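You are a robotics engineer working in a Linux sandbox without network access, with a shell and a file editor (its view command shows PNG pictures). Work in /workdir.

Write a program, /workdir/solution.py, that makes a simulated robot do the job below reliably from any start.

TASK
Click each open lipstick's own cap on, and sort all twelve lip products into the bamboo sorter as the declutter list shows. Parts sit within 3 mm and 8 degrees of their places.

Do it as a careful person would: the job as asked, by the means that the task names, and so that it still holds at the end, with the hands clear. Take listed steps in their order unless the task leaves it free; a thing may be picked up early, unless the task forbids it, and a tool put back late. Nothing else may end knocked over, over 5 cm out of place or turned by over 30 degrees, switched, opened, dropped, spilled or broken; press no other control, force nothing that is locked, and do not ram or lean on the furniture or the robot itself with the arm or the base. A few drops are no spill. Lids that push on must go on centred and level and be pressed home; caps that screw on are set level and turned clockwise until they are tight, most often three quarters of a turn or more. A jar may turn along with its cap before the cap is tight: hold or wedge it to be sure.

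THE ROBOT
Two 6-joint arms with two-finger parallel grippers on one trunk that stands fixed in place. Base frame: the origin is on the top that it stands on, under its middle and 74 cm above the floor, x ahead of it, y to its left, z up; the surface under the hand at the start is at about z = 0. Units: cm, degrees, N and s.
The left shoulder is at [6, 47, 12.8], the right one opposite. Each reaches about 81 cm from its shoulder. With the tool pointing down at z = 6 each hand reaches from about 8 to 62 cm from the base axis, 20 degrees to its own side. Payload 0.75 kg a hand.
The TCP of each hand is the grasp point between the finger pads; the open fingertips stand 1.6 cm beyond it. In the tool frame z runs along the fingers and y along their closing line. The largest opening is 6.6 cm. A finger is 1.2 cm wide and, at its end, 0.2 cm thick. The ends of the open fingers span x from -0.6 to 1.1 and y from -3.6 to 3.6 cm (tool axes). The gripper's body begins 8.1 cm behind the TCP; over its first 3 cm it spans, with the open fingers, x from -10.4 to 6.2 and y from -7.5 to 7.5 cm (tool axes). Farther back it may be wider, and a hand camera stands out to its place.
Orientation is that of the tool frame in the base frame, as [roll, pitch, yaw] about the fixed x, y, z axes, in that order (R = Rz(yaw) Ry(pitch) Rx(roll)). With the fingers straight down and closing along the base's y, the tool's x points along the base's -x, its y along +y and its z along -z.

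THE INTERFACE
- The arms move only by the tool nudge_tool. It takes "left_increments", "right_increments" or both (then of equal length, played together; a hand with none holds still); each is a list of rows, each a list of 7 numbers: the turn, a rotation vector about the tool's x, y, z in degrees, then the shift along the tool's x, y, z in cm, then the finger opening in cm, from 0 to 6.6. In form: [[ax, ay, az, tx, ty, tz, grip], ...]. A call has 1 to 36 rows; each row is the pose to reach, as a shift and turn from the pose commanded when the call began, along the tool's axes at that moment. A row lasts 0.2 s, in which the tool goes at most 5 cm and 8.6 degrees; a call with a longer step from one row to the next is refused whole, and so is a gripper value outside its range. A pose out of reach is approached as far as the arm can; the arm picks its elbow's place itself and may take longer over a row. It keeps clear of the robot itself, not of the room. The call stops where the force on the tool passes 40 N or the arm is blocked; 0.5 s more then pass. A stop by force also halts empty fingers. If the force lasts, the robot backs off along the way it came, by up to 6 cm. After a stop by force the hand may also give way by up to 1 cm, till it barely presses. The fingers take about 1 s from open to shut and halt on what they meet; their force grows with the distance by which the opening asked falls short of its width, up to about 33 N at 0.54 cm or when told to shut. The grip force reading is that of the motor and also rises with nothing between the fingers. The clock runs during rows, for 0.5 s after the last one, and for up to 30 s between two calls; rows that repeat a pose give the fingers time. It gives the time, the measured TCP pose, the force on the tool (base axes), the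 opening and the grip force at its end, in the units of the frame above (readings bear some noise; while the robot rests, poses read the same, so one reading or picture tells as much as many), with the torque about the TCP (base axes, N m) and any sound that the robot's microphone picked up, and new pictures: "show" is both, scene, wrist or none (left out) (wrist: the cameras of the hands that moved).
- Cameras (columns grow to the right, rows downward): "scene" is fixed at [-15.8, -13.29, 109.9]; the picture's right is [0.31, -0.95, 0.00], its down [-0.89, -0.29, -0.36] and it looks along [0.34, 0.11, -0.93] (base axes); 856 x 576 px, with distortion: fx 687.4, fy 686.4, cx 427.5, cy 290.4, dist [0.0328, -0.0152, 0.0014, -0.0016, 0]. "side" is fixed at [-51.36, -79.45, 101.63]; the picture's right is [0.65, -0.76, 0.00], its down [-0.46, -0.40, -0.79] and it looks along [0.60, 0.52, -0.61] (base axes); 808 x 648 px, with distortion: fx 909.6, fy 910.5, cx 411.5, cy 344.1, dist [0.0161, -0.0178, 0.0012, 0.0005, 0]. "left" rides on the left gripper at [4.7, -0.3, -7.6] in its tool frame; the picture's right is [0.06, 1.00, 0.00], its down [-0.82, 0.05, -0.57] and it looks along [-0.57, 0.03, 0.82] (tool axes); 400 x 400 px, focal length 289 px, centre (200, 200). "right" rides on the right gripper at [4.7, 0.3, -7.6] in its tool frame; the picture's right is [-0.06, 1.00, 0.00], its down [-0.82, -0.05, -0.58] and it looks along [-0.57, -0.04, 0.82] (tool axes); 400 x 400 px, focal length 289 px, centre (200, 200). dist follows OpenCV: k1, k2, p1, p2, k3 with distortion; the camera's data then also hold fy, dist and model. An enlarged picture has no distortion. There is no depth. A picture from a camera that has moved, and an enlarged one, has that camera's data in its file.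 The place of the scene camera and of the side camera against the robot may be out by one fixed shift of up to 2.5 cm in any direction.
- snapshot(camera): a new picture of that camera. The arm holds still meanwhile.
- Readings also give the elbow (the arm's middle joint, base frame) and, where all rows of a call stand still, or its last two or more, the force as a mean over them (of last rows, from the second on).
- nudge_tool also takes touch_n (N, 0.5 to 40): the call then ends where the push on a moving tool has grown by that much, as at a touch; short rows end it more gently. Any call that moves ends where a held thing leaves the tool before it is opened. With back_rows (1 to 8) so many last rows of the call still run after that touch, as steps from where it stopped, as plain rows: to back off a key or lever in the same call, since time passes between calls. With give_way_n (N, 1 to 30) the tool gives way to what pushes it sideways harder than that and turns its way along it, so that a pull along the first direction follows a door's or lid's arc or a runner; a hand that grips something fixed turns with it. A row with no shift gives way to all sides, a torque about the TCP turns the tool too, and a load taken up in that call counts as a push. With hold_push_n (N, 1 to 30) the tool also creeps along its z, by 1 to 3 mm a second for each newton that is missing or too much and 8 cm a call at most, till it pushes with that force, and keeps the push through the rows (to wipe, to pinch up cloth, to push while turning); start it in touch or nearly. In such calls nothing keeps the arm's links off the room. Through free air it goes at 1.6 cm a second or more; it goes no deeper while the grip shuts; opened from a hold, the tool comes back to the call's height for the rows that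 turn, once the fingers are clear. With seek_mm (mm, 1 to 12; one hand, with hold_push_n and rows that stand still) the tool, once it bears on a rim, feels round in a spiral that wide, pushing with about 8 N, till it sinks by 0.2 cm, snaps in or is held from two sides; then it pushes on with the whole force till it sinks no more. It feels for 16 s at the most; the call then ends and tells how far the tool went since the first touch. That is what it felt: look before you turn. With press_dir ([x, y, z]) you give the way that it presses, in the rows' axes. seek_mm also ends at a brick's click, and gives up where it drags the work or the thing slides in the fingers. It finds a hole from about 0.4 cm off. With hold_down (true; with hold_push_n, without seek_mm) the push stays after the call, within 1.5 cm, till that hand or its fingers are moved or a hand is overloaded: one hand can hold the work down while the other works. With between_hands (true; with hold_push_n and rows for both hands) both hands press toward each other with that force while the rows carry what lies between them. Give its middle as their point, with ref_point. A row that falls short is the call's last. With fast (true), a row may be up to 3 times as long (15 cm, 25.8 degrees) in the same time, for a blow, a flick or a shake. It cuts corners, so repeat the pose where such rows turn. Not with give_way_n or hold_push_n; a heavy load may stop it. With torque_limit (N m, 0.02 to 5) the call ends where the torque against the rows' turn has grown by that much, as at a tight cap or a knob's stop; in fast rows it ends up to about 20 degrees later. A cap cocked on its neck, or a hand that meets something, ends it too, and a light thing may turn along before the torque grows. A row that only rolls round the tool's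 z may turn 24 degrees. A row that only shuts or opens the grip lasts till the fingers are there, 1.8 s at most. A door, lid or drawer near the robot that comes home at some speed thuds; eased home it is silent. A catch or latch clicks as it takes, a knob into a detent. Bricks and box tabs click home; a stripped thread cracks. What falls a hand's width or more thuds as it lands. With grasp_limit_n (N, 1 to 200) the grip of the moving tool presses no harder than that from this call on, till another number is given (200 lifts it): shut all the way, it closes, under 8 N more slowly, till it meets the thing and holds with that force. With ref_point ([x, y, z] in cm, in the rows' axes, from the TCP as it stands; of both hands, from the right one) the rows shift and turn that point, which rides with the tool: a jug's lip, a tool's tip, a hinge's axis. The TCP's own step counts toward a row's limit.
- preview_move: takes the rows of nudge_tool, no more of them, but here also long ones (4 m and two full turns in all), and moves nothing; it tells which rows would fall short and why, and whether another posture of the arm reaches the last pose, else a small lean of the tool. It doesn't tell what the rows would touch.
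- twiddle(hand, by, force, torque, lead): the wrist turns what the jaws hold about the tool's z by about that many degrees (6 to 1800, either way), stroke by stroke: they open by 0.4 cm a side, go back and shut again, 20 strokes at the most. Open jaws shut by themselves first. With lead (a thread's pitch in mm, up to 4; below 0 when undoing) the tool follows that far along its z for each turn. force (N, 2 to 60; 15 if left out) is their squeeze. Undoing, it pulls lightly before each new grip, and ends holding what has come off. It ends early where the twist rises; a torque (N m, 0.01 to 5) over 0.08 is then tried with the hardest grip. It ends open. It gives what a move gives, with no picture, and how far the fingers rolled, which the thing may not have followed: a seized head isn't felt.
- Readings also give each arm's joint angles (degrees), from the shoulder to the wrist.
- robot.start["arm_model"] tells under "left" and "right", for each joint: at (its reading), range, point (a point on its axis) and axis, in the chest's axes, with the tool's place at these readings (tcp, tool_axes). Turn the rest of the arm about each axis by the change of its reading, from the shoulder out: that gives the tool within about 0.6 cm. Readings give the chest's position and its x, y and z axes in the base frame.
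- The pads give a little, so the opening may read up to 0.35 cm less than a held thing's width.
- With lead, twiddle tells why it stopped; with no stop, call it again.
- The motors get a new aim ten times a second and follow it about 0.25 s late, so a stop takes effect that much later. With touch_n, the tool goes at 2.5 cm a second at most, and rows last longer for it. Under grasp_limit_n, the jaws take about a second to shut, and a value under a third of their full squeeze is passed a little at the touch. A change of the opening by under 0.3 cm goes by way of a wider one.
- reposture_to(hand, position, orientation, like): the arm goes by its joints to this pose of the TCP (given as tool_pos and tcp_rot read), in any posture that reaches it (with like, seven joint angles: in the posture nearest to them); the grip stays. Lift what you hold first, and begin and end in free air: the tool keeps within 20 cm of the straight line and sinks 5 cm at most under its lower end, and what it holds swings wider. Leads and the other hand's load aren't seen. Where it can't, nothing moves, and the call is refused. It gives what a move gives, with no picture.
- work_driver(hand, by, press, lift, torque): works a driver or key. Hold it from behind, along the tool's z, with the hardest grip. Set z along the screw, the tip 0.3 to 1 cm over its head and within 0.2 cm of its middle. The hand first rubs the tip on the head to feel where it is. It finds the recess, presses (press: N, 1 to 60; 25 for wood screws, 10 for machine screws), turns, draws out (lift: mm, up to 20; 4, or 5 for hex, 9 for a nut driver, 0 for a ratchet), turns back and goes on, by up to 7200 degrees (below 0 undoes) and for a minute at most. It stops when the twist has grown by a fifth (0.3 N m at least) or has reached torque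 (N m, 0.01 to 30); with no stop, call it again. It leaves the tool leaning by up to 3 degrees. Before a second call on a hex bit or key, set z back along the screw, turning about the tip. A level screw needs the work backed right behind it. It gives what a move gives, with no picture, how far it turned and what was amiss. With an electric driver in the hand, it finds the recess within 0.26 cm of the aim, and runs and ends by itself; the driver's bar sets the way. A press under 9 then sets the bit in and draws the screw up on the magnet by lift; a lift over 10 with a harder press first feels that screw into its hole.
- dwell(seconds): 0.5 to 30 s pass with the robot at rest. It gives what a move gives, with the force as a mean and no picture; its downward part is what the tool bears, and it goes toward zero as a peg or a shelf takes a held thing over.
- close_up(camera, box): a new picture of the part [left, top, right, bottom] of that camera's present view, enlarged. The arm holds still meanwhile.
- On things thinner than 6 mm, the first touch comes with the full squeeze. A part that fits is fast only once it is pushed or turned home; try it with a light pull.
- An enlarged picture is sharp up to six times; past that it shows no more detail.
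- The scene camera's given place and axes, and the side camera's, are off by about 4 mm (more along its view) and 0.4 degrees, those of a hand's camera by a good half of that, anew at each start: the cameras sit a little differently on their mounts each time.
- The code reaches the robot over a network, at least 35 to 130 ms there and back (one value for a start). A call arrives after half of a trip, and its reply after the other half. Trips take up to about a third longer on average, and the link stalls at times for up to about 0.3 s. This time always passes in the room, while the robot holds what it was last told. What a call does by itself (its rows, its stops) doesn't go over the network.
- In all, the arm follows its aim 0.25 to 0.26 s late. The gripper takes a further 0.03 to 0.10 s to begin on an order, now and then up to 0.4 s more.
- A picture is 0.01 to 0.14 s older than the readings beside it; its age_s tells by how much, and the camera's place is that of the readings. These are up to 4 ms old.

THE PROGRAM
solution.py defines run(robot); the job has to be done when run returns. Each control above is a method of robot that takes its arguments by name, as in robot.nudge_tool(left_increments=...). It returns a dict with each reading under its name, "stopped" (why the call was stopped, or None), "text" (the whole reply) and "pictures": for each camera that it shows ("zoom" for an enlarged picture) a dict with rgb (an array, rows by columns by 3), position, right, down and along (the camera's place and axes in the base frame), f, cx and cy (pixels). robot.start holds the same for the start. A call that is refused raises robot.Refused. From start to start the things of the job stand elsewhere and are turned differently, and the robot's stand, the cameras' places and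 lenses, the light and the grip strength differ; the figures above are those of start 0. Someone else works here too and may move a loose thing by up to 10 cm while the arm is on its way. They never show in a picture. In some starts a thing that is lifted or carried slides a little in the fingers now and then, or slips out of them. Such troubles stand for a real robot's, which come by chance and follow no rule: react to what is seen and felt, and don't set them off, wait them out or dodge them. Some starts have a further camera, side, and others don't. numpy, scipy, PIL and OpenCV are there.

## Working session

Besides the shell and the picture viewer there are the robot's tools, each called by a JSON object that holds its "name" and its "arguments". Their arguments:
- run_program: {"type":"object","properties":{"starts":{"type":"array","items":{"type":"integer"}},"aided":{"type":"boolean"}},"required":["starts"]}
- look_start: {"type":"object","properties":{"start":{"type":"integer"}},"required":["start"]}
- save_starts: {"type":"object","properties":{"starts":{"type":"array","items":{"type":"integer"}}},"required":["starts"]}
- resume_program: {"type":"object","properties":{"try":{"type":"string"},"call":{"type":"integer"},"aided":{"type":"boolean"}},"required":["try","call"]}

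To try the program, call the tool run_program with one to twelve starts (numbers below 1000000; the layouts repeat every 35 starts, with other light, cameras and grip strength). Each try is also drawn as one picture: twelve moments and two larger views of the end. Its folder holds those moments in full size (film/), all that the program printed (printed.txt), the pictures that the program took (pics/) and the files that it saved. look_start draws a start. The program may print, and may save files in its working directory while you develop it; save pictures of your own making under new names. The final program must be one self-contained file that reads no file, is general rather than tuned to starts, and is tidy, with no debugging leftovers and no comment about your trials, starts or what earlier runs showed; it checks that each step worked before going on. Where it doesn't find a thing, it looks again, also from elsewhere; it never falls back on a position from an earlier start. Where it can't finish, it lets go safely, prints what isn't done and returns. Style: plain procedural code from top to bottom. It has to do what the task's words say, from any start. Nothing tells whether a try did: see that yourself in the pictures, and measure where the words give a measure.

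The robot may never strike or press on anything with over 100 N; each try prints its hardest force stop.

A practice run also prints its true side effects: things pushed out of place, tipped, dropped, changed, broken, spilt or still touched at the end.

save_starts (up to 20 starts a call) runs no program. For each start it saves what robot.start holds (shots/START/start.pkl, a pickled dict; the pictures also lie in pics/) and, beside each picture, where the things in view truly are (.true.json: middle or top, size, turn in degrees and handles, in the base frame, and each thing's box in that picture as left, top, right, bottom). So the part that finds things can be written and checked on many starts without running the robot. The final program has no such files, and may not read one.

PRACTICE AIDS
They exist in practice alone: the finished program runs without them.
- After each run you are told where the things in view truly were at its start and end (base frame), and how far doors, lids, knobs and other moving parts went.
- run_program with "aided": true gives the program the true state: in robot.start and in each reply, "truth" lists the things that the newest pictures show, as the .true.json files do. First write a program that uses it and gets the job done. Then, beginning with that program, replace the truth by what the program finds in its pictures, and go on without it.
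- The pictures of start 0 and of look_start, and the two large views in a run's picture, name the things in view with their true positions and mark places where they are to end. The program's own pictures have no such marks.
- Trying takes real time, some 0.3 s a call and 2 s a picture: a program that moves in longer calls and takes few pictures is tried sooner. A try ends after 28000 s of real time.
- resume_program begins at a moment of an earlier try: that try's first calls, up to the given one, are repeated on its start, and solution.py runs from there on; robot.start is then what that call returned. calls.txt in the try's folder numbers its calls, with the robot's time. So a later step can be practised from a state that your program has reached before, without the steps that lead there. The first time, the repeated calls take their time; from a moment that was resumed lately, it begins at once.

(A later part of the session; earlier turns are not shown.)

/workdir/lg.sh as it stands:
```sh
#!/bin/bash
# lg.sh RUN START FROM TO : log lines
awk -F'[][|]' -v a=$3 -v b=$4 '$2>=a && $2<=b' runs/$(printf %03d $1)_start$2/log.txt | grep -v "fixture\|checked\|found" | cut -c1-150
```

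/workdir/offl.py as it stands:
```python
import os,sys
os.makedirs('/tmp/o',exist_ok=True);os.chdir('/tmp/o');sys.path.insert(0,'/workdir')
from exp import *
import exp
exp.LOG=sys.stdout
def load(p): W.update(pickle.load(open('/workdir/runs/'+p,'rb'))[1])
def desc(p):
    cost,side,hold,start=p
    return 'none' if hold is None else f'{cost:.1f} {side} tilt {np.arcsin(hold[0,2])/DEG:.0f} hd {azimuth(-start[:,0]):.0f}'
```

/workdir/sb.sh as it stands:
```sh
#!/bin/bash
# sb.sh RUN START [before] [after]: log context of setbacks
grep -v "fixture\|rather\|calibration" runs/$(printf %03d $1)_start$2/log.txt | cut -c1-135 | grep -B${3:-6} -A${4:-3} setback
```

```bash
cd /workdir && cat src/55_finding.py
```

```text
# ---------------------------------------------------------------------------
# Finding the things
# ---------------------------------------------------------------------------

CLEAR, FAINT = 0.6, 0.3  # likeness


def list_colours(view):
    """The paper's colour, and that of each icon which the picture shows, by section and kind."""
    def pixels(points):
        return project(view, carry(W['list'] @ SHEET, points))

    blank = pixels([[up, column + 5.8, 0] for up in range(5, 22) for column in COLUMNS])
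    spread, icons = np.stack(np.meshgrid(*[np.linspace(-1, 1, 5)] * 2, 0), -1).reshape(-1, 3), {}
    for (section, column), (kind, (up, left, half)) in itertools.product(enumerate(COLUMNS), ICONS.items()):
        patch = pixels(spread * [*half, 0] + [up, column + left, 0])
        if in_sight(view, patch).all():
            icons[section, kind] = np.median(sample(view['rgb'], patch), 0)
    return np.median(sample(view['rgb'], blank[in_sight(view, blank)]), 0), icons


def list_by_hand(section, kind):
    """A picture of an icon on the list from a hand's camera."""
    icon = carry(W['list'] @ SHEET, [ICONS[kind][0], COLUMNS[section], 0])
    poses = [tool_pose(icon + rz(heading * DEG) @ [-19, 0, 4], heading, 25) for heading in range(-40, 41, 10)]
    cost, T, side = cheapest(*((*best_pose(side, poses, OPEN, (), 0), side) for side in SIDES))
    if cost == np.inf:
        raise Setback('no hand gets a view of the list')
    travel(side, T)
    view = hand_view(side)
    view['pose'], share, _, _ = find_hand_camera(view, placed(W['list'], list_outline(0.4)), 4)
    park(side)
    if share < 0.5:
        raise Setback('the list cannot be made out')
    return view


def read_list():
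    """Makes the things from the list: each entry's icon gives the colour, its column the section."""
    W['paper'], icons = list_colours(scene_view(carry(W['list'] @ SHEET, SHEET_CORNERS), 16))
    things = []
    for section, kind in itertools.product(range(len(COLUMNS)), ICONS):
        if (section, kind) not in icons:
            paper, more = list_colours(list_by_hand(section, kind))
            icons = {entry: colour * W['paper'] / paper for entry, colour in more.items()} | icons
        name = f'the {SECTION_NAMES[section]} {PRODUCT_NAMES[kind]}'
        if (section, kind) not in icons:
            raise Setback(f'the list does not show {name}')
        thing = {'name': name, 'shape': kind, 'kind': kind, 'section': section, 'colour': icons[section, kind], 'pose': None,
                 'last_place': None, 'refuted': [], 'tried': [], 'setbacks': 0, 'fumbles': 0, 'cleared': False}
        things.append(thing)
        if kind in ('slim', 'wide'):
            cap = dict(thing, name=name + "'s cap", shape=kind + ' cap', refuted=[], tried=[])
            thing.update(shape='open ' + kind, cap=cap)
            things.append(cap)
    W['things'] = things


def table_colour(view):
    """The bare table's colour in the picture, or None if too little of it shows."""
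    height, width = view['hidden'].shape
    pixels = np.stack(np.meshgrid(np.linspace(3, width - 4, 50), np.linspace(3, height - 4, 50)), -1).reshape(-1, 2)
    low, high = at_height(view, pixels, 0), at_height(view, pixels, SORTER_TOP)
    bare = on_table(low) & (ground(low) + ground(high) == 0) & ~behind_list(view['pose'][:3, 3], low)
    colours = sample(view['rgb'], pixels[bare & in_sight(view, pixels) & (sight_line(view, pixels)[:, 2] < 0)])
    colours = colours[colours.max(1) > 60]
    return np.median(colours, 0) if len(colours) > 300 else None


def on_table(points):
    return (np.abs(carry(inv(W['table']), points)[..., :2] - TABLE[0]) < TABLE[1]).all(-1)


def room_to_robot(points):
    """The distance along the table to the foot of the pole and to the arms' base plates."""
    return np.min([norm(points[:, :2], axis=1) - 6] + [norm(points[:, :2] - SHOULDER[side][:2], axis=1) - 10.5 for side in SIDES], 0)


def note_colour_cast(view):
    colour = table_colour(view)
    if colour is not None:
        W['table_colours'].setdefault(view['camera'], []).append(colour)


def tone(rgb):
    """Hue, as a complex number that is zero for the list's paper, and brightness."""
    rgb = np.asarray(rgb, np.float32) * (150 / W['paper']).astype(np.float32) + 10
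    total = rgb.sum(-1)
    return rgb @ np.exp(2j * np.pi * np.arange(3) / 3).astype(np.complex64) / total, total


def colour_gap(hues, light, colour):
    """How far pixels are from a colour, which glare may make both brighter and paler."""
    hue, own_light = tone(colour)
    relative = hues * np.conj(hue) / abs(hue)
    palest = abs(hue) * np.clip(0.85 * own_light / light, 0.3, 1)
    darker = np.maximum(0.55 - light / own_light, 0)
    return np.sqrt(relative.imag ** 2 + 0.3 * (relative.real - np.clip(relative.real, palest, abs(hue))) ** 2 + 0.5 * darker ** 2)


def prepare_search(view):
    """Adds the layers in which things are searched for: tones, the gap to plain backgrounds, and edges."""
    colours = W['table_colours']
    reference, usual = colours['scene'][0], np.median(colours.get(view['camera'], colours['scene']), 0)
    present = table_colour(view)
    gain = reference / usual * (1 if present is None else np.clip(usual.sum() / present.sum(), 0.6, 1.6))
    shrink = max(1.5 / view['scale'], 0.04)
    small = cv2.resize(view['rgb'], None, fx=shrink, fy=shrink, interpolation=cv2.INTER_AREA)
    backdrop = cv2.resize(cv2.medianBlur(small, 11), view['rgb'].shape[1::-1])
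    hues, light = tone(cv2.GaussianBlur(view['rgb'], (0, 0), 1.0) * gain.astype(np.float32))
    backdrops = (0, tone(reference)[0]) + (() if view['camera'] in SIDES else (tone(backdrop * gain)[0],))
    plain = np.min([abs(hues - hue) for hue in backdrops], 0)
    view['tones'] = np.dstack([hues.real, hues.imag, light, plain]).astype(np.float32)
    view['field'] = edge_field(view, max(1, 0.09 * view['scale']))


def colour_match(view, thing, points):
    """From 0 to 1: how much better the thing's colour explains these points than the alternatives do."""
    real, imaginary, light, plain = np.moveaxis(sample(view['tones'], project(view, points)), -1, 0)
    gap, *others = (colour_gap(real + 1j * imaginary, light + 1, colour) for colour in rival_colours(thing))
    lead = np.min([plain, *others], 0) - gap
    return np.exp(-(gap / 0.15) ** 2) * (0.5 + 0.5 * np.tanh(lead / 0.025))


def rival_colours(thing):
    """The thing's colour, then those of the other products of its kind."""
    return [thing['colour']] + [other['colour'] for other in W['things'] if other['kind'] == thing['kind']
                                and other['section'] != thing['section'] and 'cap' not in other['shape']]


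def off_colour(view, thing, T):
    """Whether what is at T has another product's colour where it is most saturated; of an open lipstick, at the bullet."""
    if 'open' in thing['shape']:
        (base, _, _), (tip, width, _) = PROFILES[thing['shape']][-2:]
        points = carry(T, np.vstack([circle([0, 0, z], 0.8 * width, 10)[:, :3] for z in ((base + tip) / 2, tip)]))
    else:
        points = patches_of(thing['shape'], T, view['pose'][:3, 3])[0]
    pixels = project(view, points)
    hues = sample(view['tones'], pixels[in_sight(view, pixels)])[:, :2]
    if len(hues) < max(8, 0.3 * len(points)):
        return False
    hue = complex(*np.median(hues[np.argsort(-norm(hues, axis=1))[:len(hues) // 4 + 1]], 0))
    gap, *others = (abs(hue - tone(colour)[0]) for colour in rival_colours(thing))
    trace('hue', thing['name'], min(others) - gap)
    return gap > min(others) + 0.05


def behind_list(eye, points):
    sheet = inv(W['list'] @ SHEET)
    eye, points = carry(sheet, eye), carry(sheet, points)
    crossing = eye + (points - eye) * eye[2] / (eye[2] - points[..., 2:] + 1e-9)
    return (points[..., 2] * eye[2] < 0) & (np.abs(crossing[..., :2] - [14.85, 0]) < [15.5, 21.2]).all(-1)


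def likeness(view, thing, T, shifts=np.zeros((1, 3))):
    """From 0 to 1: how much the picture looks like the thing, by colour and edges, for each shift of its pose."""
    def mean_in_sight(values, points):
        seen = in_sight(view, project(view, points))
        return (values * seen).sum(1) / np.maximum(seen.sum(1), 0.35 * seen.shape[1] + 1)

    eye = view['pose'][:3, 3]
    edges = outline_of(thing['shape'], T, eye, 0.3)
    coloured, other = (mean_in_sight(colour_match(view, thing, points + shifts[:, None]), points + shifts[:, None])
                       for points in patches_of(thing['shape'], T, eye))
    points = edges[:, :3] + shifts[:, None]
    support = edge_support(view['field'], project(view, points), drawn(view, edges)[1])
    outlined = mean_in_sight(0.6 * np.tanh(support / 0.2) + 0.4 * np.minimum(support / 0.8, 1), points)
    return np.sqrt(coloured) * (1 - 0.6 * other) * outlined


def snugness(view, thing, T):
    """How much more of the thing's colour there is just inside of its silhouette than just outside."""
    eye = view['pose'][:3, 3]
    edges = outline_of(thing['shape'], T, eye, 0.15)
    edges = edges[in_sight(view, project(view, edges[:, :3]))]
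    rays = unit(edges[:, :3] - eye)
    sides = edges[:, :3] + np.array([0.07, -0.07])[:, None, None] * unit(np.cross(edges[:, 3:], rays))
    along = sides[:, :, None] + rays[:, None] * np.sinh(np.linspace(-4, 4, 31))[:, None] / 4
    hit = (distance(thing['shape'], carry(inv(T), along)).min(2) < 0).astype(float)
    inward = hit[0] - hit[1]
    return inward @ np.subtract(*colour_match(view, thing, sides)) / (np.abs(inward).sum() + 5)


def line_strength(view, shape, T, height):
    """How sharp a line runs round the thing at about that height."""
    angles = (azimuth(carry(inv(T), view['pose'][:3, 3])) + np.linspace(-50, 50, 21)) * DEG
    ring = radius(shape) * np.c_[np.cos(angles), np.sin(angles), 0 * angles]
    heights = height + np.arange(-0.15, 0.151, 0.01)
    shades = sample(view['log'], project(view, carry(T, ring + heights[:, None, None] * UP)))
    return norm(np.median(shades[6:] + shades[:-6] - 2 * shades[3:-3], 1), axis=1).max()


def righted(view, shape, T):
    """T, or for a lying thing T turned end over end, if the line that marks its ends shows clearly at the other one."""
    if shape not in MARK or upright(T):
        return T
    length = PROFILES[shape][-1][0]
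    right, wrong = (line_strength(view, shape, T, height) for height in (MARK[shape], length - MARK[shape]))
    trace('mark', right, wrong)
    return T @ pose(rx(np.pi), length * UP) if wrong > 2 * right + 0.03 else T


def stances(shape, lying):
    """The ways in which a thing can rest on the origin, with its coloured part over it."""
    if shape == 'gloss':
        return [] if lying else [flat(0, 0, yaw) for yaw in range(0, 360, 6)]
    if not lying or shape == 'pot':
        return [] if lying else [np.eye(4)]
    level = pose(ry(90 * DEG), [-1.8 if 'open' in shape else -HEIGHT[shape] / 2, 0, radius(shape)])
    return [flat(0, 0, yaw) @ level for yaw in range(0, 360 if 'open' in shape else 180, 9)]


def seats(shape):
    """The poses in which a thing can sit in the sorter's or the rack's hollows."""
    kind = shape.replace('open ', '').replace(' cap', '')
    return ([hollow(kind, section) for section in range(3)]
            + [W['rack'] @ flat(u, v, 0, RACK_FLOOR) for (u, v), size in RACK_HOLES if size == kind])


def hollow(kind, section):
    u, v = HOLLOWS[kind]
    return W['sorter'] @ flat(u, v + SECTIONS[section], 90, HOLLOW_FLOOR[kind])


def plausibility(thing, T):
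    """How likely a thing is to be there: seldom lying, on top of the sorter or the rack, or where it was not before."""
    doubt = 0.7 ** sum(norm(T[:3, 3] - place) < 1 for place in thing['refuted'])
    if sunk(T):
        return doubt * (0.6 if 'cap' in thing['shape'] else 1.0)
    return doubt * (1.0 if upright(T) else 0.9) * (0.6 if ground(T[:3, 3]) > TRAY_FLOOR else 1.0)


def sightings_of(view, thing, lying):
    """The likeliest poses of a thing in the picture, each as (likeness, pose)."""
    shape, eye, turns = thing['shape'], view['pose'][:3, 3], stances(thing['shape'], lying)
    probes = view['spots'] + UP * (2 * radius(shape) if lying else HEIGHT[shape] - 0.2)
    busy = sample(view['busy'], project(view, probes))[:, 0] * ~behind_list(eye, probes)
    spots, probes, busy = (array[busy > 0.03] for array in (view['spots'], probes, busy))
    strength = colour_match(view, thing, probes)
    spots, probes, busy, strength = (array[strength > 0.25] for array in (spots, probes, busy, strength))
    if len(turns) == 1 and len(spots) and 'open' not in shape:
        rim = placed(pose(np.eye(3), 0.12 * UP), circle([0, 0, 0], radius(shape), 12))
        support = edge_support(view['field'], *drawn(view, rim + np.c_[probes, 0 * probes][:, None]))
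        busy = np.tanh(support / 0.2).mean(1) / 5
    spots = spots[np.argsort(-strength * np.minimum(busy / 0.2, 1))[:2500 if len(turns) == 1 else 800]]
    cells = np.c_[spots[:, :2] // (0.15 * eye[2]), spots[:, 2]]
    found, firsts = [], np.sort(np.unique(cells, axis=0, return_index=True)[1])
    for cell in cells[firsts[:max(5, 60 // len(turns))]]:
        near = spots[(cells == cell).all(1)]
        for stance in turns:
            scores = likeness(view, thing, shifted(stance, near[0]), near - near[0])
            found += [(scores[i], shifted(stance, near[i])) for i in np.argsort(-scores)[:20]]
    distinct = []
    for _, T in sorted(found, key=lambda item: -item[0])[:600]:
        if len(distinct) < 5 and all(norm(T[:3, 3] - other[:3, 3]) > 1.5 for other in distinct):
            distinct.append(T)
    poses = [fit_thing(view, shape, T, 0.25)[0] for T in distinct]
    if not lying:
        poses = [T for T in poses if all(norm(T[:2, 3] - seat[:2, 3]) > 1.2 for seat in seats(shape))] + seats(shape)
    return [(likeness(view, thing, T)[0] * plausibility(thing, T), T) for T in poses]


def spine(shape, T):
    """Points along a thing's length."""
    if shape == 'gloss':
        return carry(T, np.outer(np.linspace(-3.8, 3.8, 9), [1, 0, 0]) + UP * GLOSS[2])
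    return carry(T, np.outer(np.linspace(0.5, HEIGHT[shape] - 0.5, 9), UP))


def claimed(view, thing, T):
    """Whether the thing, at T, would be in the place of another one or in its part of the picture."""
    points = spine(thing['shape'], T)
    for other in W['things']:
        if other is not thing and other['pose'] is not None:
            local, eye = carry(inv(other['pose']), points), carry(inv(other['pose']), view['pose'][:3, 3])
            gaps = distance(other['shape'], local[:, None] + unit(eye - local)[:, None] * np.arange(-9, 9.1, 0.5)[:, None])
            if gaps[:, 18].min() < 0.5 * radius(thing['shape']) or (gaps.min(1) < 0).mean() > 0.6:
                return True
    return False


def find_things(view, things):
    """Gives poses to those of the things that the picture shows, the clearest first."""
    prepare_search(view)
    view['busy'] = cv2.GaussianBlur(norm(view['field'], axis=2), (0, 0), 0.6 * view['scale'])
    spots = np.stack(np.meshgrid(np.arange(-8, 76, 0.25), np.arange(-66, 66, 0.25), 0), -1).reshape(-1, 3)
    spots[:, 2] = ground(spots)
    view['spots'] = spots[on_table(spots) & (room_to_robot(spots) > 0) & in_sight(view, project(view, spots + 2 * UP))]
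    for stage, least in (((False,), CLEAR), ((False, True), FAINT)):
        for thing in W['things']:
            if thing['pose'] is not None:
                paint(view['busy'], project(view, bounds(thing['shape'], thing['pose'], -0.1)), 0)
        assign(view, [(score, T, thing) for thing in things if thing['pose'] is None for lying in stage
                      if stances(thing['shape'], lying) for score, T in sightings_of(view, thing, lying)], least)


def assign(view, options, least):
    """Takes the likeliest options that do not clash. Faint ones and caps must hold up in an enlarged picture."""
    for score, T, thing in sorted(options, key=lambda option: -option[0]):
        if score <= least or thing['pose'] is not None or claimed(view, thing, T) or off_colour(view, thing, T):
            continue
        if score < CLEAR or 'cap' in thing['shape'] or not upright(T):
            closer = look_at(view['camera'], bounds(thing['shape'], T, 1.8))
            resemblance, share, T = refit(closer, thing, T, 1.0)
            trace('borne', thing, closer, T, resemblance, share)
            if resemblance < FAINT or share < 0.48 or rather_lipstick(closer, thing, T) or off_colour(closer, thing, T):
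                continue
            T = righted(closer, thing['shape'], T)
        thing.update(pose=T, score=score)


def refit(view, thing, T, span):
    """The thing's best pose within span of T, after its likeness there and the share of its outline on edges."""
    prepare_search(view)
    shape, centre, starts = thing['shape'], middle(thing['shape'], T), []
    steps = np.linspace(-span, span, 21 if span > 0.9 else 9)
    shifts = np.stack(np.meshgrid(steps, steps, 0), -1).reshape(-1, 3)
    for yaw in (0, -5, 5, 180, 175, 185) if shape == 'gloss' else (0,) if upright(T) else (0, -8, 8, -16, 16):
        turned = pose(rz(yaw * DEG), centre) @ pose(np.eye(3), -centre) @ T
        scores = likeness(view, thing, turned, shifts) * (1 - 0.1 * (norm(shifts, axis=1) / span) ** 2)
        starts.append((scores.max(), shifted(turned, shifts[scores.argmax()])))
    fits = [fit_thing(view, shape, start, 0.15) for start in [T] + [start for _, start in sorted(starts, key=lambda item: -item[0])[:3]]]
    return max(((likeness(view, thing, T)[0], share, T) for T, share, _ in fits), key=lambda fit: fit[0] + fit[1])


def rather_lipstick(view, thing, T):
    """Whether what passes for a cap is the foot of an open lipstick."""
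    trace('rather', thing['name'], 'cap' in thing['shape'] and upright(T) and fit_thing(view, 'open ' + thing['kind'], T, 0.1)[1])
    return 'cap' in thing['shape'] and upright(T) and fit_thing(view, 'open ' + thing['kind'], T, 0.1)[1] > 0.62


def fit_shape(view, shape, T, frame, spread, reach):
    """Fits a pose to the picture's edges, by turns and shifts in a frame.

    Also gives the share of the outline that lies on them, and the number of its points in sight.
    """
    scale = pixels_per_cm(view, middle(shape, T))
    outline = placed(inv(frame), outline_of(shape, T, view['pose'][:3, 3], max(0.06, 3 / scale)))
    x, share, count, _ = fit_edges(view, lambda x: drawn(view, placed(frame @ twist(x), outline)), spread,
                                   np.geomspace(max(reach * scale, 3), max(2, 0.035 * scale), 5))
    return frame @ twist(x) @ inv(frame) @ T, share * min(1, count / (0.3 * len(outline))), count


def fit_thing(view, shape, T, reach):
    """Fits the pose of a thing that rests on something."""
    yaw = 0.01 if shape != 'gloss' and upright(T) else 4
    return fit_shape(view, shape, T, pose(np.eye(3), middle(shape, T)), [0.01, 0.01, yaw, reach, reach, 0.001], reach)
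```

```bash
cd /workdir && ./sb.sh 43 150 8 4 | head -150
```

```text
[167|629] locate magentaC 0.83 0.72 [39.8  35.15  0.  ] moved [-0.09  0.02  0.  ]
[169|632] locate magentaC 0.85 0.53 [39.79 35.17  0.  ] moved [-0.01  0.02  0.  ]
[172|638] grip [-0.08  0.03  0.  ] [-0.45  0.59  0.55]
[173|640] width 1.91
[175|644] held magentaC 0.78 0.94 change [-0.1   2.18  0.07 -0.01  0.03 -0.1 ]
[177|656] held magentaC 0.84 0.92 change [-0.44 -0.01  0.32 -0.01 -0.02  0.01]
[177|656] askew [ 0.28 -0.52  0.  ]
[178|657] locate magenta 0.54 0.38 [10.61 32.44  0.  ] moved [-0.34 -0.07  0.  ]
[178|657] setback the MAYBE wide lipstick is not where it was
[181|662] held magentaC 0.85 0.90 change [-0.12  0.1   0.1  -0.   -0.01  0.01]
[197|721] checked sand:40 magenta:78NONE magentaC:88held tangerineC:48
[198|743] borne magenta 0.83 0.71 [10.96 32.48  0.  ] 
[198|743] found scene sand:40 magenta:55 magentaC:88held tangerineC:48
--
[244|851] push [-0.1  -0.06 -0.46] 0.00
[245|853] !! nudge_tool None snap
[245|853] push [-0.04 -0.02 -0.1 ] 0.06
[246|855] push [-0.18  0.14 -0.08] 0.18
[249|861] locate tangerine 0.74 0.73 [30.06 33.    0.7 ] moved [-0.04  0.06  0.  ]
[249|861] == plan grapeC 0.04 left tilt 0.00 heading -60.00 [17.55 24.77  3.9 ] -> [41.28 15.44  3.6 ]
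[251|868] locate grapeC 0.89 0.89 [17.32 25.09  0.  ] moved [-0.05  0.02  0.  ]
[253|871] locate grapeC 0.00 0.00 [17.78 25.24  0.  ] moved [ 0.45  0.15 -0.  ]
[253|871] setback the GIVE AWAY wide lipstick's cap is not where it was
[270|904] checked sand:40 grapeC:82NONE
[271|912] borne grapeC 0.88 0.89 [18.35 32.95  0.  ] 
[271|912] found scene sand:40
[271|913] == plan grapeC 2.11 left tilt 22.00 heading -156.00 [18.39 32.97  4.14] -> [41.28 15.44  3.6 ]
--
[419|1282] held amber 0.67 0.84 change [-0.03 -0.13 -0.06 -0.   -0.    0.01]
[419|1282] lined up [ 0.08 -0.25 -0.01] 1.43
[420|1285] push [ 0.03 -0.08 -0.95] 0.12
[421|1287] push [-0.   -0.11 -0.74] 0.34
[422|1289] push [-0.   -0.14 -0.69] 0.71
[423|1290] held amber 0.62 0.72 change [ 0.29 -3.09 -0.26 -0.01  0.   -0.06]
[423|1290] down [ 0.05 -0.36 -0.78] 2.57
[425|1295] held amber 0.62 0.70 change [ 0.18 -0.    0.23 -0.1  -0.01  0.02]
[425|1295] setback the GIVE AWAY gloss cannot be brought to its place as it is held
[430|1309] held amber 0.59 0.82 change [ 0.34  0.14 -0.16 -0.2  -0.01  0.23]
[443|1361] checked sand:40 amber:70held
[443|1361] == plan amber 1.74 right -> [ 25.54 -14.62   2.35]
[445|1382] held amber 0.58 0.68 change [ 0.09 -0.79 -0.55 -0.01 -0.01 -0.  ]
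--
[461|1430] held amber 0.58 0.82 change [ 0.08  1.1   0.17 -0.09  0.   -0.01]
[461|1430] lined up [-0.   -0.32  0.09] 1.46
[462|1432] push [-0.04 -0.13 -0.89] 0.15
[463|1434] push [-0.07 -0.17 -0.75] 0.44
[464|1436] push [-0.07 -0.2  -0.71] 0.83
[465|1438] held amber 0.62 0.73 change [-0.05 -1.36 -0.77  0.05 -0.   -0.09]
[465|1438] down [-0.01 -0.35 -0.82] 1.10
[467|1444] held amber 0.61 0.75 change [ 0.09 -2.58  0.04  0.01 -0.    0.09]
[467|1444] setback the GIVE AWAY gloss cannot be brought to its place as it is held
[472|1458] held amber 0.58 0.72 change [-0.15 -0.34 -0.29 -0.14 -0.01  0.19]
[485|1510] checked sand:40 amber:70held
[485|1511] == plan amber 0.27 right -> [14.  -0.5  0. ]
[488|1543] push [ 0.18  0.15 -2.06] 0.00
--
[812|3120] grip [ 0.01  0.1  -0.14] [-0.22 -0.27  0.43]
[813|3123] width 1.31
[815|3128] held tangerine 0.81 0.78 change [-0.61 -1.35  0.33  0.03  0.01 -0.04]
[818|3147] held tangerine 0.87 0.75 change [-0.08  0.98  0.03 -0.04 -0.01  0.07]
[818|3147] askew [-1.66 -0.53  0.  ]
[820|3153] held tangerine 0.87 0.75 change [-0.08 -0.39  0.04  0.02 -0.01 -0.04]
[820|3153] askew [-0.16 -0.07  0.  ]
[821|3155] hollow [ 0.   -0.01 -0.59  0.1  -0.13  0.02] 0.97 36
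[821|3155] setback the sorter is not where it was
[824|3163] held tangerine 0.89 0.78 change [ 0.34  0.7  -0.21 -0.02  0.01  0.03]
[839|3214] checked sand:48 tangerine:86held
[839|3214] == plan tangerine 1.07 left -> [ 34.95 -11.6    0.8 ]
[841|3238] held tangerine 0.88 0.79 change [-0.23 -1.17  0.12  0.05 -0.02 -0.08]
```

```bash
cd /workdir && ./lg.sh 43 150 395 560
```

```text
[395|1209] held amber 0.62 0.66 change [ 0.39 -0.21 -0.04  0.   -0.   -0.01]
[395|1209] lined up [-0.06 -0.16 -0.02] 1.34
[396|1210] hollow [ 0.04  0.1  -0.11 -0.08  0.05 -0.02] 0.85 189
[399|1218] held amber 0.59 0.71 change [ 0.72 -0.07  0.25  0.   -0.02 -0.  ]
[399|1218] lined up [ 0.   -0.2   0.03] 1.68
[400|1221] push [ 0.    0.04 -0.73] 0.00
[401|1222] push [-0.06  0.05 -0.48] 0.17
[402|1224] push [-0.09  0.04 -0.46] 0.58
[403|1225] held amber 0.59 0.71 change [ 0.71 -0.98 -0.38  0.03  0.02 -0.1 ]
[403|1225] down [-0.03 -0.1  -0.6 ] 2.29
[405|1232] held amber 0.45 0.75 change [-0.26 -2.88 -0.08  0.05 -0.03  0.13]
[407|1244] held amber 0.61 0.72 change [-0.44 -0.61  0.08  0.18  0.01 -0.09]
[407|1244] askew [-0.38 -0.59 -0.11]
[408|1246] hollow [ 0.03  0.1  -0.12 -0.04  0.06  0.11] 0.92 204
[411|1256] held amber 0.62 0.78 change [-0.12  1.29 -0.02  0.12  0.02 -0.13]
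[411|1256] lined up [-0.01 -0.03 -0.07] 1.16
[414|1266] held amber 0.65 0.84 change [ 0.29  0.29  0.14  0.01  0.   -0.02]
[414|1266] lined up [ 0.02 -0.21 -0.07] 1.32
[415|1268] hollow [ 0.03  0.1  -0.15 -0.04  0.05  0.14] 0.89 193
[419|1282] held amber 0.67 0.84 change [-0.03 -0.13 -0.06 -0.   -0.    0.01]
[419|1282] lined up [ 0.08 -0.25 -0.01] 1.43
[420|1285] push [ 0.03 -0.08 -0.95] 0.12
[421|1287] push [-0.   -0.11 -0.74] 0.34
[422|1289] push [-0.   -0.14 -0.69] 0.71
[423|1290] held amber 0.62 0.72 change [ 0.29 -3.09 -0.26 -0.01  0.   -0.06]
[423|1290] down [ 0.05 -0.36 -0.78] 2.57
[425|1295] held amber 0.62 0.70 change [ 0.18 -0.    0.23 -0.1  -0.01  0.02]
[425|1295] setback the GIVE AWAY gloss cannot be brought to its place as it is held
[430|1309] held amber 0.59 0.82 change [ 0.34  0.14 -0.16 -0.2  -0.01  0.23]
[443|1361] == plan amber 1.74 right -> [ 25.54 -14.62   2.35]
[445|1382] held amber 0.58 0.68 change [ 0.09 -0.79 -0.55 -0.01 -0.01 -0.  ]
[445|1382] askew [-0.56 -0.23 -0.61]
[446|1383] hollow [ 0.01  0.11 -0.14 -0.07  0.07 -0.03] 0.88 210
[449|1391] held amber 0.60 0.72 change [-0.04  0.95  0.59  0.02 -0.02 -0.04]
[449|1391] lined up [ 0.08 -0.19 -0.03] 0.58
[450|1393] hollow [ 0.04  0.08 -0.17 -0.07  0.09  0.01] 0.87 194
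[454|1406] held amber 0.61 0.81 change [-0.34 -0.75  0.02  0.19  0.03 -0.08]
[454|1406] lined up [ 0.02  0.02 -0.13] 0.70
[457|1416] held amber 0.62 0.75 change [ 0.14  0.58  0.03  0.1   0.01 -0.13]
[457|1416] lined up [-0.01 -0.05 -0.21] 0.57
[461|1430] held amber 0.58 0.82 change [ 0.08  1.1   0.17 -0.09  0.   -0.01]
[461|1430] lined up [-0.   -0.32  0.09] 1.46
[462|1432] push [-0.04 -0.13 -0.89] 0.15
[463|1434] push [-0.07 -0.17 -0.75] 0.44
[464|1436] push [-0.07 -0.2  -0.71] 0.83
[465|1438] held amber 0.62 0.73 change [-0.05 -1.36 -0.77  0.05 -0.   -0.09]
[465|1438] down [-0.01 -0.35 -0.82] 1.10
[467|1444] held amber 0.61 0.75 change [ 0.09 -2.58  0.04  0.01 -0.    0.09]
[467|1444] setback the GIVE AWAY gloss cannot be brought to its place as it is held
[472|1458] held amber 0.58 0.72 change [-0.15 -0.34 -0.29 -0.14 -0.01  0.19]
[485|1511] == plan amber 0.27 right -> [14.  -0.5  0. ]
[488|1543] push [ 0.18  0.15 -2.06] 0.00
[489|1544] push [ 0.11  0.07 -1.62] 0.00
[490|1546] push [ 0.13 -0.   -1.1 ] 0.00
[491|1548] push [ 0.1  -0.03 -0.59] 0.00
[492|1549] push [ 0.09  0.05 -0.04] 0.00
[493|1551] push [0.08 0.03 0.01] 0.16
[494|1552] push [0.08 0.01 0.04] 0.34
[497|1559] locate amber 0.68 0.60 [13.92 -0.16  0.3 ] moved [-0.08  0.34  0.  ]
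[503|1598] == plan amber 0.93 right tilt 12.00 heading 89.85 [13.92 -0.82  2.96] -> [ 25.54 -14.62   2.35]
[505|1604] locate amber 0.76 0.71 [13.88 -0.37  0.3 ] moved [-0.04 -0.21  0.  ]
[507|1608] locate amber 0.75 0.68 [13.88 -0.53  0.3 ] moved [-0.   -0.16  0.  ]
[511|1613] grip [-0.05  0.02  0.13] [-0.07  0.52 -0.41]
[512|1615] width 1.61
[514|1618] held amber 0.66 0.83 change [-0.1   0.63  0.12 -0.1   0.04  0.23]
[516|1626] held amber 0.59 0.73 change [ 0.41 -0.6   0.15  0.   -0.01  0.01]
[516|1626] askew [-0.37 -0.2  -0.13]
[517|1628] hollow [ 0.02  0.12 -0.27 -0.07  0.06 -0.02] 0.83 238
[520|1633] held amber 0.60 0.74 change [ 0.17  0.08 -0.09  0.    0.   -0.02]
[520|1633] lined up [ 0.08 -0.16 -0.05] 0.51
[521|1635] hollow [ 0.04  0.16 -0.25 -0.08  0.02 -0.01] 0.86 207
[524|1641] held amber 0.61 0.72 change [0.16 0.03 0.03 0.   0.   0.  ]
[524|1641] lined up [ 0.   -0.14 -0.02] 0.63
[525|1642] push [ 0.01  0.14 -0.77] 0.00
[526|1644] push [ 0.03  0.13 -0.31] 0.00
[527|1645] push [ 0.    0.13 -0.1 ] 0.08
[528|1646] held amber 0.62 0.69 change [-0.35  0.83 -0.39  0.01  0.02 -0.06]
[528|1646] down [ 0.08 -0.01 -0.18] 0.92
[531|1651] locate amber 0.65 0.61 [ 25.35 -14.5    2.34] moved [-0.11  0.09 -0.  ]
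[531|1685] == plan lemon 2.00 right tilt 22.00 heading 24.00 [ 36.39 -31.32   3.59] -> [30.04 10.98  2.1 ]
[533|1720] locate lemon 0.99 0.81 [ 36.46 -31.33   0.4 ] moved [ 0.03 -0.04 -0.  ]
[535|1724] locate lemon 0.97 0.57 [ 36.46 -31.3    0.4 ] moved [0.01 0.03 0.  ]
[538|1731] grip [-0.05 -0.04  0.02] [ 0.18 -0.57  0.48]
[539|1734] width 3.47
[541|1739] held lemon 0.91 0.89 change [-0.2  -0.12  0.08  0.08  0.02 -0.19]
[543|1760] held lemon 0.89 0.91 change [-0.04  0.46  0.02 -0.   -0.    0.01]
[543|1760] askew [ 0.71 -0.62  0.  ]
[544|1762] hollow [-0.01  0.01 -0.06  0.1   0.01  0.18] 0.74 229
[548|1777] held lemon 0.90 0.89 change [ 0.03  0.03 -0.01  0.   -0.   -0.  ]
[548|1777] lined up [ 0.08 -0.18 -0.17] 1.36
[549|1779] hollow [ 0.05 -0.01 -0.07  0.09  0.02  0.18] 0.67 235
[551|1785] held lemon 0.90 0.91 change [ 0.08  0.07 -0.03 -0.    0.    0.  ]
[551|1785] lined up [-0.06 -0.11 -0.26] 1.15
[552|1788] push [-0.08 -0.02 -1.2 ] 0.00
[553|1790] push [-0.08 -0.   -0.8 ] 0.03
[554|1793] push [-0.06 -0.02 -0.78] 0.43
[555|1795] push [-0.04 -0.03 -0.77] 0.84
[556|1797] held lemon 0.90 0.90 change [ 0.05 -0.05 -0.03  0.    0.   -0.  ]
[556|1797] down [-0.03 -0.16 -0.85] 0.62
[558|1804] held lemon 0.90 0.88 change [-0.01 -0.06  0.01  0.   -0.   -0.01]
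[560|1816] held lemon 0.90 0.93 change [ 0.01  0.06 -0.01 -0.    0.    0.01]
[560|1816] askew [ 0.54 -0.43  0.  ]
```

```bash
cd /workdir && ./sb.sh 43 152 14 6 | head -90; cat t_h.py; export OMP_NUM_THREADS=1 OPENBLAS_NUM_THREADS=1; python3 t_h.py 2>&1 | tail -70
```

```text
[310|982] held amber 0.62 0.74 change [ 0.03  0.08  0.01 -0.    0.01 -0.02]
[310|982] askew [ 0.76 -0.43 -0.34]
[311|983] hollow [-0.01  0.11 -0.24 -0.05  0.01  0.01] 0.90 251
[314|991] held amber 0.64 0.74 change [-1.04 -0.59  0.28  0.02 -0.01 -0.31]
[314|991] lined up [ 0.15 -0.08 -0.42] 1.39
[317|1000] held amber 0.68 0.77 change [ 0.62  0.27 -0.31  0.01 -0.02 -0.04]
[317|1000] lined up [ 0.06  0.03 -0.07] 1.01
[318|1001] hollow [ 0.    0.09 -0.16 -0.04  0.    0.02] 0.85 221
[319|1003] push [-0.08  0.05 -0.81] 0.00
[320|1004] push [-0.06  0.04 -0.57] 0.19
[321|1006] push [-0.06  0.03 -0.57] 0.61
[322|1007] held amber 0.61 0.71 change [ 0.18 -0.11 -0.06 -0.   -0.   -0.  ]
[322|1007] down [ 0.   -0.   -0.58] 0.69
[324|1012] held amber 0.64 0.76 change [-0.07 -0.31  0.31 -0.02  0.02  0.05]
[324|1012] setback the GIVE AWAY gloss cannot be brought to its place as it is held
[329|1024] held amber 0.58 0.75 change [ 0.41  0.24 -0.05  0.01 -0.01 -0.04]
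[336|1050] checked sand:43 amber:73held
[336|1051] == plan amber 0.28 right -> [12.5 -8.   0. ]
[339|1073] push [ 0.19  0.19 -2.1 ] 0.00
[340|1075] push [ 0.12  0.02 -1.58] 0.00
[341|1076] push [ 0.09 -0.01 -1.12] 0.00
--
[481|1495] hollow [-0.    0.   -0.04  0.07 -0.11 -0.03] 0.91 233
[484|1505] held toffee 0.68 0.81 change [ 0.1   0.06 -0.02  0.01  0.   -0.01]
[484|1505] lined up [ 0.01  0.01 -0.03] 1.12
[485|1507] hollow [-0.    0.01 -0.09  0.05 -0.13 -0.01] 0.90 229
[486|1509] push [-0.04  0.02 -2.26] 0.00
[487|1511] push [ 0.03 -0.05 -1.8 ] 0.00
[488|1512] push [ 0.02 -0.05 -1.33] 0.00
[489|1514] push [ 0.02 -0.01 -0.89] 0.00
[490|1516] push [ 0.02 -0.05 -0.36] 0.00
[491|1518] push [ 0.03 -0.04 -0.11] 0.08
[492|1520] held toffee 0.71 0.84 change [-0.11  0.1  -0.02  0.02  0.   -0.02]
[492|1520] down [ 0.   -0.06 -0.1 ] 1.21
[495|1528] locate toffee 0.69 0.73 [34.94  7.89  0.79] moved [-0.06  0.03 -0.  ]
[495|1528] == plan magenta 0.32 right tilt 12.00 heading 72.00 [16.87  1.62  7.06] -> [34.94 -4.8   0.8 ]
[498|1540] setback the right arm did not follow
[509|1571] checked sand:43
[509|1571] == plan magenta 0.56 right tilt 0.00 heading 72.00 [16.94  1.82  6.9 ] -> [34.94 -4.8   0.8 ]
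[511|1588] locate magenta 0.90 0.68 [16.78  1.4   0.  ] moved [-0.05 -0.09 -0.  ]
[513|1590] locate magenta 0.90 0.65 [16.79  1.41  0.  ] moved [ 0.01  0.01 -0.  ]
[516|1595] grip [ 0.05 -0.01  0.01] [ 0.08 -0.72  0.2 ]
[517|1596] width 1.89
from offl import *
import glob,re
for run in sorted(glob.glob('/workdir/runs/0*_start*')):
    r=int(os.path.basename(run)[:3])
    if r<36 or not os.path.exists(run+'/log.txt'): continue
    last=None;o=[]
    for l in open(run+'/log.txt'):
        w=l.split()
        if len(w)>2 and w[1]=='held': last=l
        if len(w)>2 and w[1]=='down' and last.split()[2] in('aqua','ruby','amber'):
            n=int(last[1:].split('|')[0]);v=pickle.load(open(f'{run}/d/{n:04d}.pkl','rb'));T=v['T']
            if T[2,3]<1.5: continue
            tips=carry(inv(T)@v['tool'],[[-.14,0,1.6],[.83,0,1.6]])[:,2].min();h=-float(l.split('[')[2].split(']')[0].split()[2])
            o.append(f"{v['camera'][0]}:tip{tips:.2f},h{h:.2f}")
    if o: print(os.path.basename(run),*o[:14])
036_start46 l:tip0.49,h0.20 r:tip0.76,h0.08 r:tip0.40,h0.23
036_start59 r:tip0.32,h0.35 r:tip0.32,h0.49 l:tip0.77,h0.27 r:tip0.72,h0.11 r:tip0.99,h-0.02 l:tip0.92,h0.15
036_start69 r:tip0.84,h0.41 r:tip0.81,h0.76 l:tip0.56,h0.15 r:tip0.90,h0.06 r:tip0.67,h0.24
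036_start80 r:tip1.02,h-0.02 r:tip0.49,h0.18 r:tip0.40,h0.55 r:tip0.40,h0.50 r:tip0.43,h0.47 l:tip0.54,h0.11
040_start148 r:tip0.63,h0.16 r:tip0.73,h0.17 l:tip0.78,h0.12
040_start151 l:tip0.49,h0.17 r:tip1.00,h-0.04 r:tip0.65,h0.38
040_start166 l:tip0.64,h0.21 r:tip0.62,h0.11 r:tip0.66,h0.38
040_start173 r:tip0.90,h0.56 r:tip0.83,h0.20 l:tip0.99,h0.04 r:tip0.55,h0.24 r:tip0.67,h0.21
043_start147 r:tip0.89,h0.16 r:tip0.69,h0.20 r:tip0.67,h0.21
043_start149 l:tip0.97,h0.02 r:tip1.02,h0.45 r:tip1.00,h0.45 r:tip0.99,h0.52 r:tip1.20,h0.32 r:tip1.05,h0.55 l:tip1.01,h0.05 r:tip0.91,h0.45 r:tip0.90,h0.56 r:tip0.89,h0.49 r:tip0.81,h0.74 r:tip0.89,h0.67 r:tip0.88,h0.55 r:tip0.87,h0.59
043_start150 r:tip1.15,h0.06 r:tip0.38,h0.60 r:tip0.17,h0.78 r:tip0.07,h0.82 r:tip0.85,h0.18 r:tip1.25,h0.03
043_start152 l:tip0.51,h0.28 r:tip0.82,h0.15 r:tip0.16,h0.58 r:tip1.10,h0.27
```

```bash
cd /workdir && grep -n "calibration" runs/043_start149/log.txt | cut -c1-260; grep -v "fixture\|rather\|calibration" runs/043_start149/log.txt | grep "== plan\|down\|setback\|locate a\|locate r" | cut -c1-150 | head -90
```

```text
5:[32|174] calibration left 9 [-1.24  0.33  0.17  2.88 -2.32  0.46 -0.   -0.15  0.25  0.01 -0.45 -0.    0.15 -0.16 -0.02  0.03 -0.1  -0.13 -0.37 -0.21 -0.   -0.24 -0.42]
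6:[47|251] calibration right 7 [ 0.19  1.22 -0.88 -1.11  1.89 -0.36  0.   -0.3  -0.12  0.05  1.51 -0.    0.29  0.23 -0.7  -0.14 -0.03 -0.11  0.06 -0.26  0.02  0.6  -0.88]
[69|411] == plan wineC 0.17 left tilt 0.00 heading -48.00 [34.34 52.13  4.3 ] -> [40.61 33.42  5.28]
[99|475] == plan toffeeC 0.35 left tilt 12.00 heading -12.00 [46.33 27.65  4.06] -> [55.66 39.81  3.6 ]
[103|482] setback the KEEP wide lipstick's cap is not where it was
[118|531] == plan toffeeC 2.01 left tilt 22.00 heading -108.00 [55.09 24.84  4.14] -> [55.66 39.81  3.6 ]
[156|617] == plan sandC 0.03 left tilt 0.00 heading -24.00 [23.52 40.41  4.3 ] -> [40.66 42.7   5.28]
[185|677] == plan magentaC 0.01 left tilt 0.00 heading -12.00 [49.26 41.92  3.9 ] -> [19.63 27.63  3.6 ]
[214|740] == plan tangerineC 0.01 left tilt 0.00 heading -24.00 [49.73 31.04  4.3 ] -> [35.41 38.02  5.28]
[245|806] == plan grapeC 0.04 left tilt 0.00 heading 0.00 [26.05 36.67  3.9 ] -> [22.3   7.86  3.6 ]
[279|873] == plan aqua -0.01 right tilt 0.00 heading 52.10 [ 16.11 -28.63   2.1 ] -> [15.5  1.   0. ]
[282|887] locate aqua 0.83 0.81 [ 16.35 -28.33  -0.  ] moved [-0.04 -0.05 -0.  ]
[284|890] locate aqua 0.79 0.57 [ 16.35 -28.28  -0.  ] moved [ 0.    0.05 -0.  ]
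[301|928] locate aqua 0.66 0.73 [15.58  1.    0.3 ] moved [ 0.08  0.   -0.  ]
[301|928] == plan aqua 0.08 left tilt 0.00 heading -89.35 [15.57  1.45  2.8 ] -> [30.57 15.97  2.35]
[305|947] locate aqua 0.83 0.88 [15.54  0.97  0.3 ] moved [-0.04 -0.04  0.  ]
[307|952] locate aqua 0.78 0.78 [15.54  0.88  0.3 ] moved [ 0.   -0.09  0.  ]
[324|987] down [-0.14  0.05 -0.02] 0.47
[327|992] locate aqua 0.83 0.72 [30.55 15.9   2.38] moved [ 0.02 -0.03  0.  ]
[327|992] == plan ruby 1.05 right tilt 0.00 heading 11.76 [ 37.61 -32.23   2.9 ] -> [30.56  3.17  2.35]
[330|1007] locate ruby 0.77 0.68 [ 38.13 -32.43   0.4 ] moved [ 0.08 -0.29  0.  ]
[332|1011] locate ruby 0.74 0.62 [ 38.18 -32.42   0.4 ] moved [ 0.05  0.01 -0.  ]
[359|1082] down [-0.06 -0.18 -0.45] 0.87
[376|1116] down [-0.13 -0.18 -0.45] 1.09
[392|1155] down [-0.12 -0.24 -0.52] 0.30
[407|1199] down [-0.16 -0.13 -0.32] 1.17
[428|1270] down [ 0.1  -0.14 -0.55] 1.42
[430|1278] setback the MAYBE gloss does not go into its place
[445|1339] == plan ruby 0.18 right -> [15.5  1.   0. ]
[456|1382] locate ruby 0.64 0.74 [15.59  0.97  0.3 ] moved [ 0.09 -0.03  0.  ]
[456|1382] == plan ruby 0.17 left tilt 0.00 heading -89.48 [15.58  1.42  2.8 ] -> [30.56  3.17  2.35]
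[460|1407] locate ruby 0.83 0.85 [15.56  1.01  0.3 ] moved [-0.02  0.04 -0.  ]
[462|1412] locate ruby 0.79 0.76 [15.58  0.91  0.3 ] moved [ 0.01 -0.09 -0.  ]
[481|1469] down [ 0.01 -0.13 -0.05] 1.02
[484|1475] locate ruby 0.77 0.65 [30.52  3.24  2.43] moved [0.04 0.12 0.  ]
[484|1476] == plan amber 0.08 right tilt 0.00 heading 89.85 [21.86 -9.73  2.5 ] -> [30.56 -9.63  2.35]
[487|1495] locate amber 0.83 0.74 [21.79 -9.11 -0.  ] moved [-0.07  0.17 -0.  ]
[489|1499] locate amber 0.82 0.67 [21.81 -9.04  0.  ] moved [0.02 0.07 0.  ]
[512|1559] down [-0.09 -0.18 -0.45] 1.14
[532|1603] down [-0.22 -0.26 -0.56] 2.02
[550|1636] down [-0.07 -0.07 -0.49] 0.89
[562|1661] down [-0.2  -0.15 -0.74] 0.71
[578|1699] down [-0.07 -0.15 -0.67] 1.34
[580|1704] setback the GIVE AWAY gloss does not go into its place
[595|1759] == plan amber 0.29 right -> [30.56 -9.62  2.35]
[613|1850] down [-0.12 -0.09 -0.55] 1.32
[626|1887] down [-0.05 -0.15 -0.59] 1.92
[639|1924] down [-0.23 -0.27 -0.76] 0.86
[656|1982] down [-0.03 -0.2  -0.5 ] 1.67
[669|2027] down [-0.06 -0.05 -0.58] 2.07
[671|2034] setback the GIVE AWAY gloss does not go into its place
[686|2094] == plan amber 0.04 right -> [18.5 -2.   0. ]
[697|2124] locate amber 0.65 0.69 [18.6  -2.04  0.3 ] moved [ 0.1  -0.04 -0.  ]
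[697|2124] == plan amber 0.95 right tilt 12.00 heading 89.77 [18.59 -2.71  2.96] -> [30.57 -9.62  2.35]
[699|2129] locate amber 0.78 0.68 [18.55 -2.25  0.3 ] moved [-0.04 -0.21 -0.  ]
[701|2133] locate amber 0.74 0.57 [18.57 -2.23  0.3 ] moved [ 0.01  0.02 -0.  ]
[718|2166] down [-0.16 -0.06 -0.32] 1.26
[734|2205] down [-0.17 -0.08 -0.47] 1.66
[751|2249] down [-0.16 -0.17 -0.57] 0.83
[767|2285] down [-0.18 -0.19 -0.52] 0.85
[785|2318] down [-0.01 -0.22 -0.48] 0.67
[787|2322] setback the GIVE AWAY gloss does not go into its place
[802|2372] == plan amber 0.14 right -> [30.57 -9.62  2.35]
[814|2413] down [-0.14 -0.09 -0.53] 1.92
[830|2451] down [-0.01 -0.18 -0.45] 0.58
[848|2495] down [-0.17 -0.22 -0.58] 1.88
[863|2532] down [-0.13 -0.14 -0.41] 3.84
[866|2538] locate amber 0.70 0.66 [30.66 -9.34  2.25] moved [0.11 0.03 0.  ]
[874|2548] == plan lemon 1.13 right tilt 0.00 heading 24.00 [ 18.78 -40.93   2.95] -> [20.  -0.5  0. ]
[894|2609] down [-0.24 -0.14  0.04] 1.00
[897|2614] == plan lemon 0.06 left tilt 0.00 heading -72.00 [20.37 -0.71  2.95] -> [35.08 15.98  2.1 ]
[922|2685] down [-0.08  0.05 -0.07] 0.83
[925|2692] == plan blueberry 1.30 right tilt 12.00 heading -0.00 [ 36.64 -48.75   3.11] -> [35.08  3.18  2.1 ]
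[949|2763] down [-0.04 -0.13 -0.09] 1.01
[952|2771] == plan lime 0.04 right tilt 0.00 heading 12.00 [ 48.62 -32.44   2.95] -> [35.07 -9.62  2.1 ]
[976|2839] down [-0.08 -0.1  -0.16] 0.96
[979|2846] == plan toffee 0.31 left tilt 12.00 heading -12.00 [56.26 39.47  7.06] -> [39.98 12.98  0.8 ]
[1006|2935] down [ 0.13 -0.08 -0.14] 4.07
[1009|2942] == plan magenta 1.24 left tilt 12.00 heading -84.00 [19.6  27.57  7.06] -> [39.98  0.18  0.8 ]
[1033|3024] down [ 0.09 -0.12 -0.08] 3.78
[1036|3031] == plan grape 0.81 right tilt 12.00 heading 72.00 [22.41  7.85  7.06] -> [ 39.97 -12.62   0.8 ]
[1062|3108] down [ 0.01 -0.04  0.05] 1.07
[1065|3115] == plan wine 0.00 left tilt 0.00 heading -24.01 [41.   33.11  8.7 ] -> [39.98 18.98  0.8 ]
[1090|3183] down [ 0.09 -0.1  -0.14] 0.73
[1093|3189] == plan sand 0.48 left tilt 12.00 heading -0.01 [40.81 42.5   8.86] -> [39.98  6.18  0.8 ]
[1117|3246] down [-0.06  0.03  0.13] 1.54
[1120|3253] == plan tangerine 2.67 left tilt 30.00 heading -12.00 [35.32 37.94  8.96] -> [39.97 -6.62  0.8 ]
[1148|3330] down [ 0.2  -0.11 -0.09] 1.20
```

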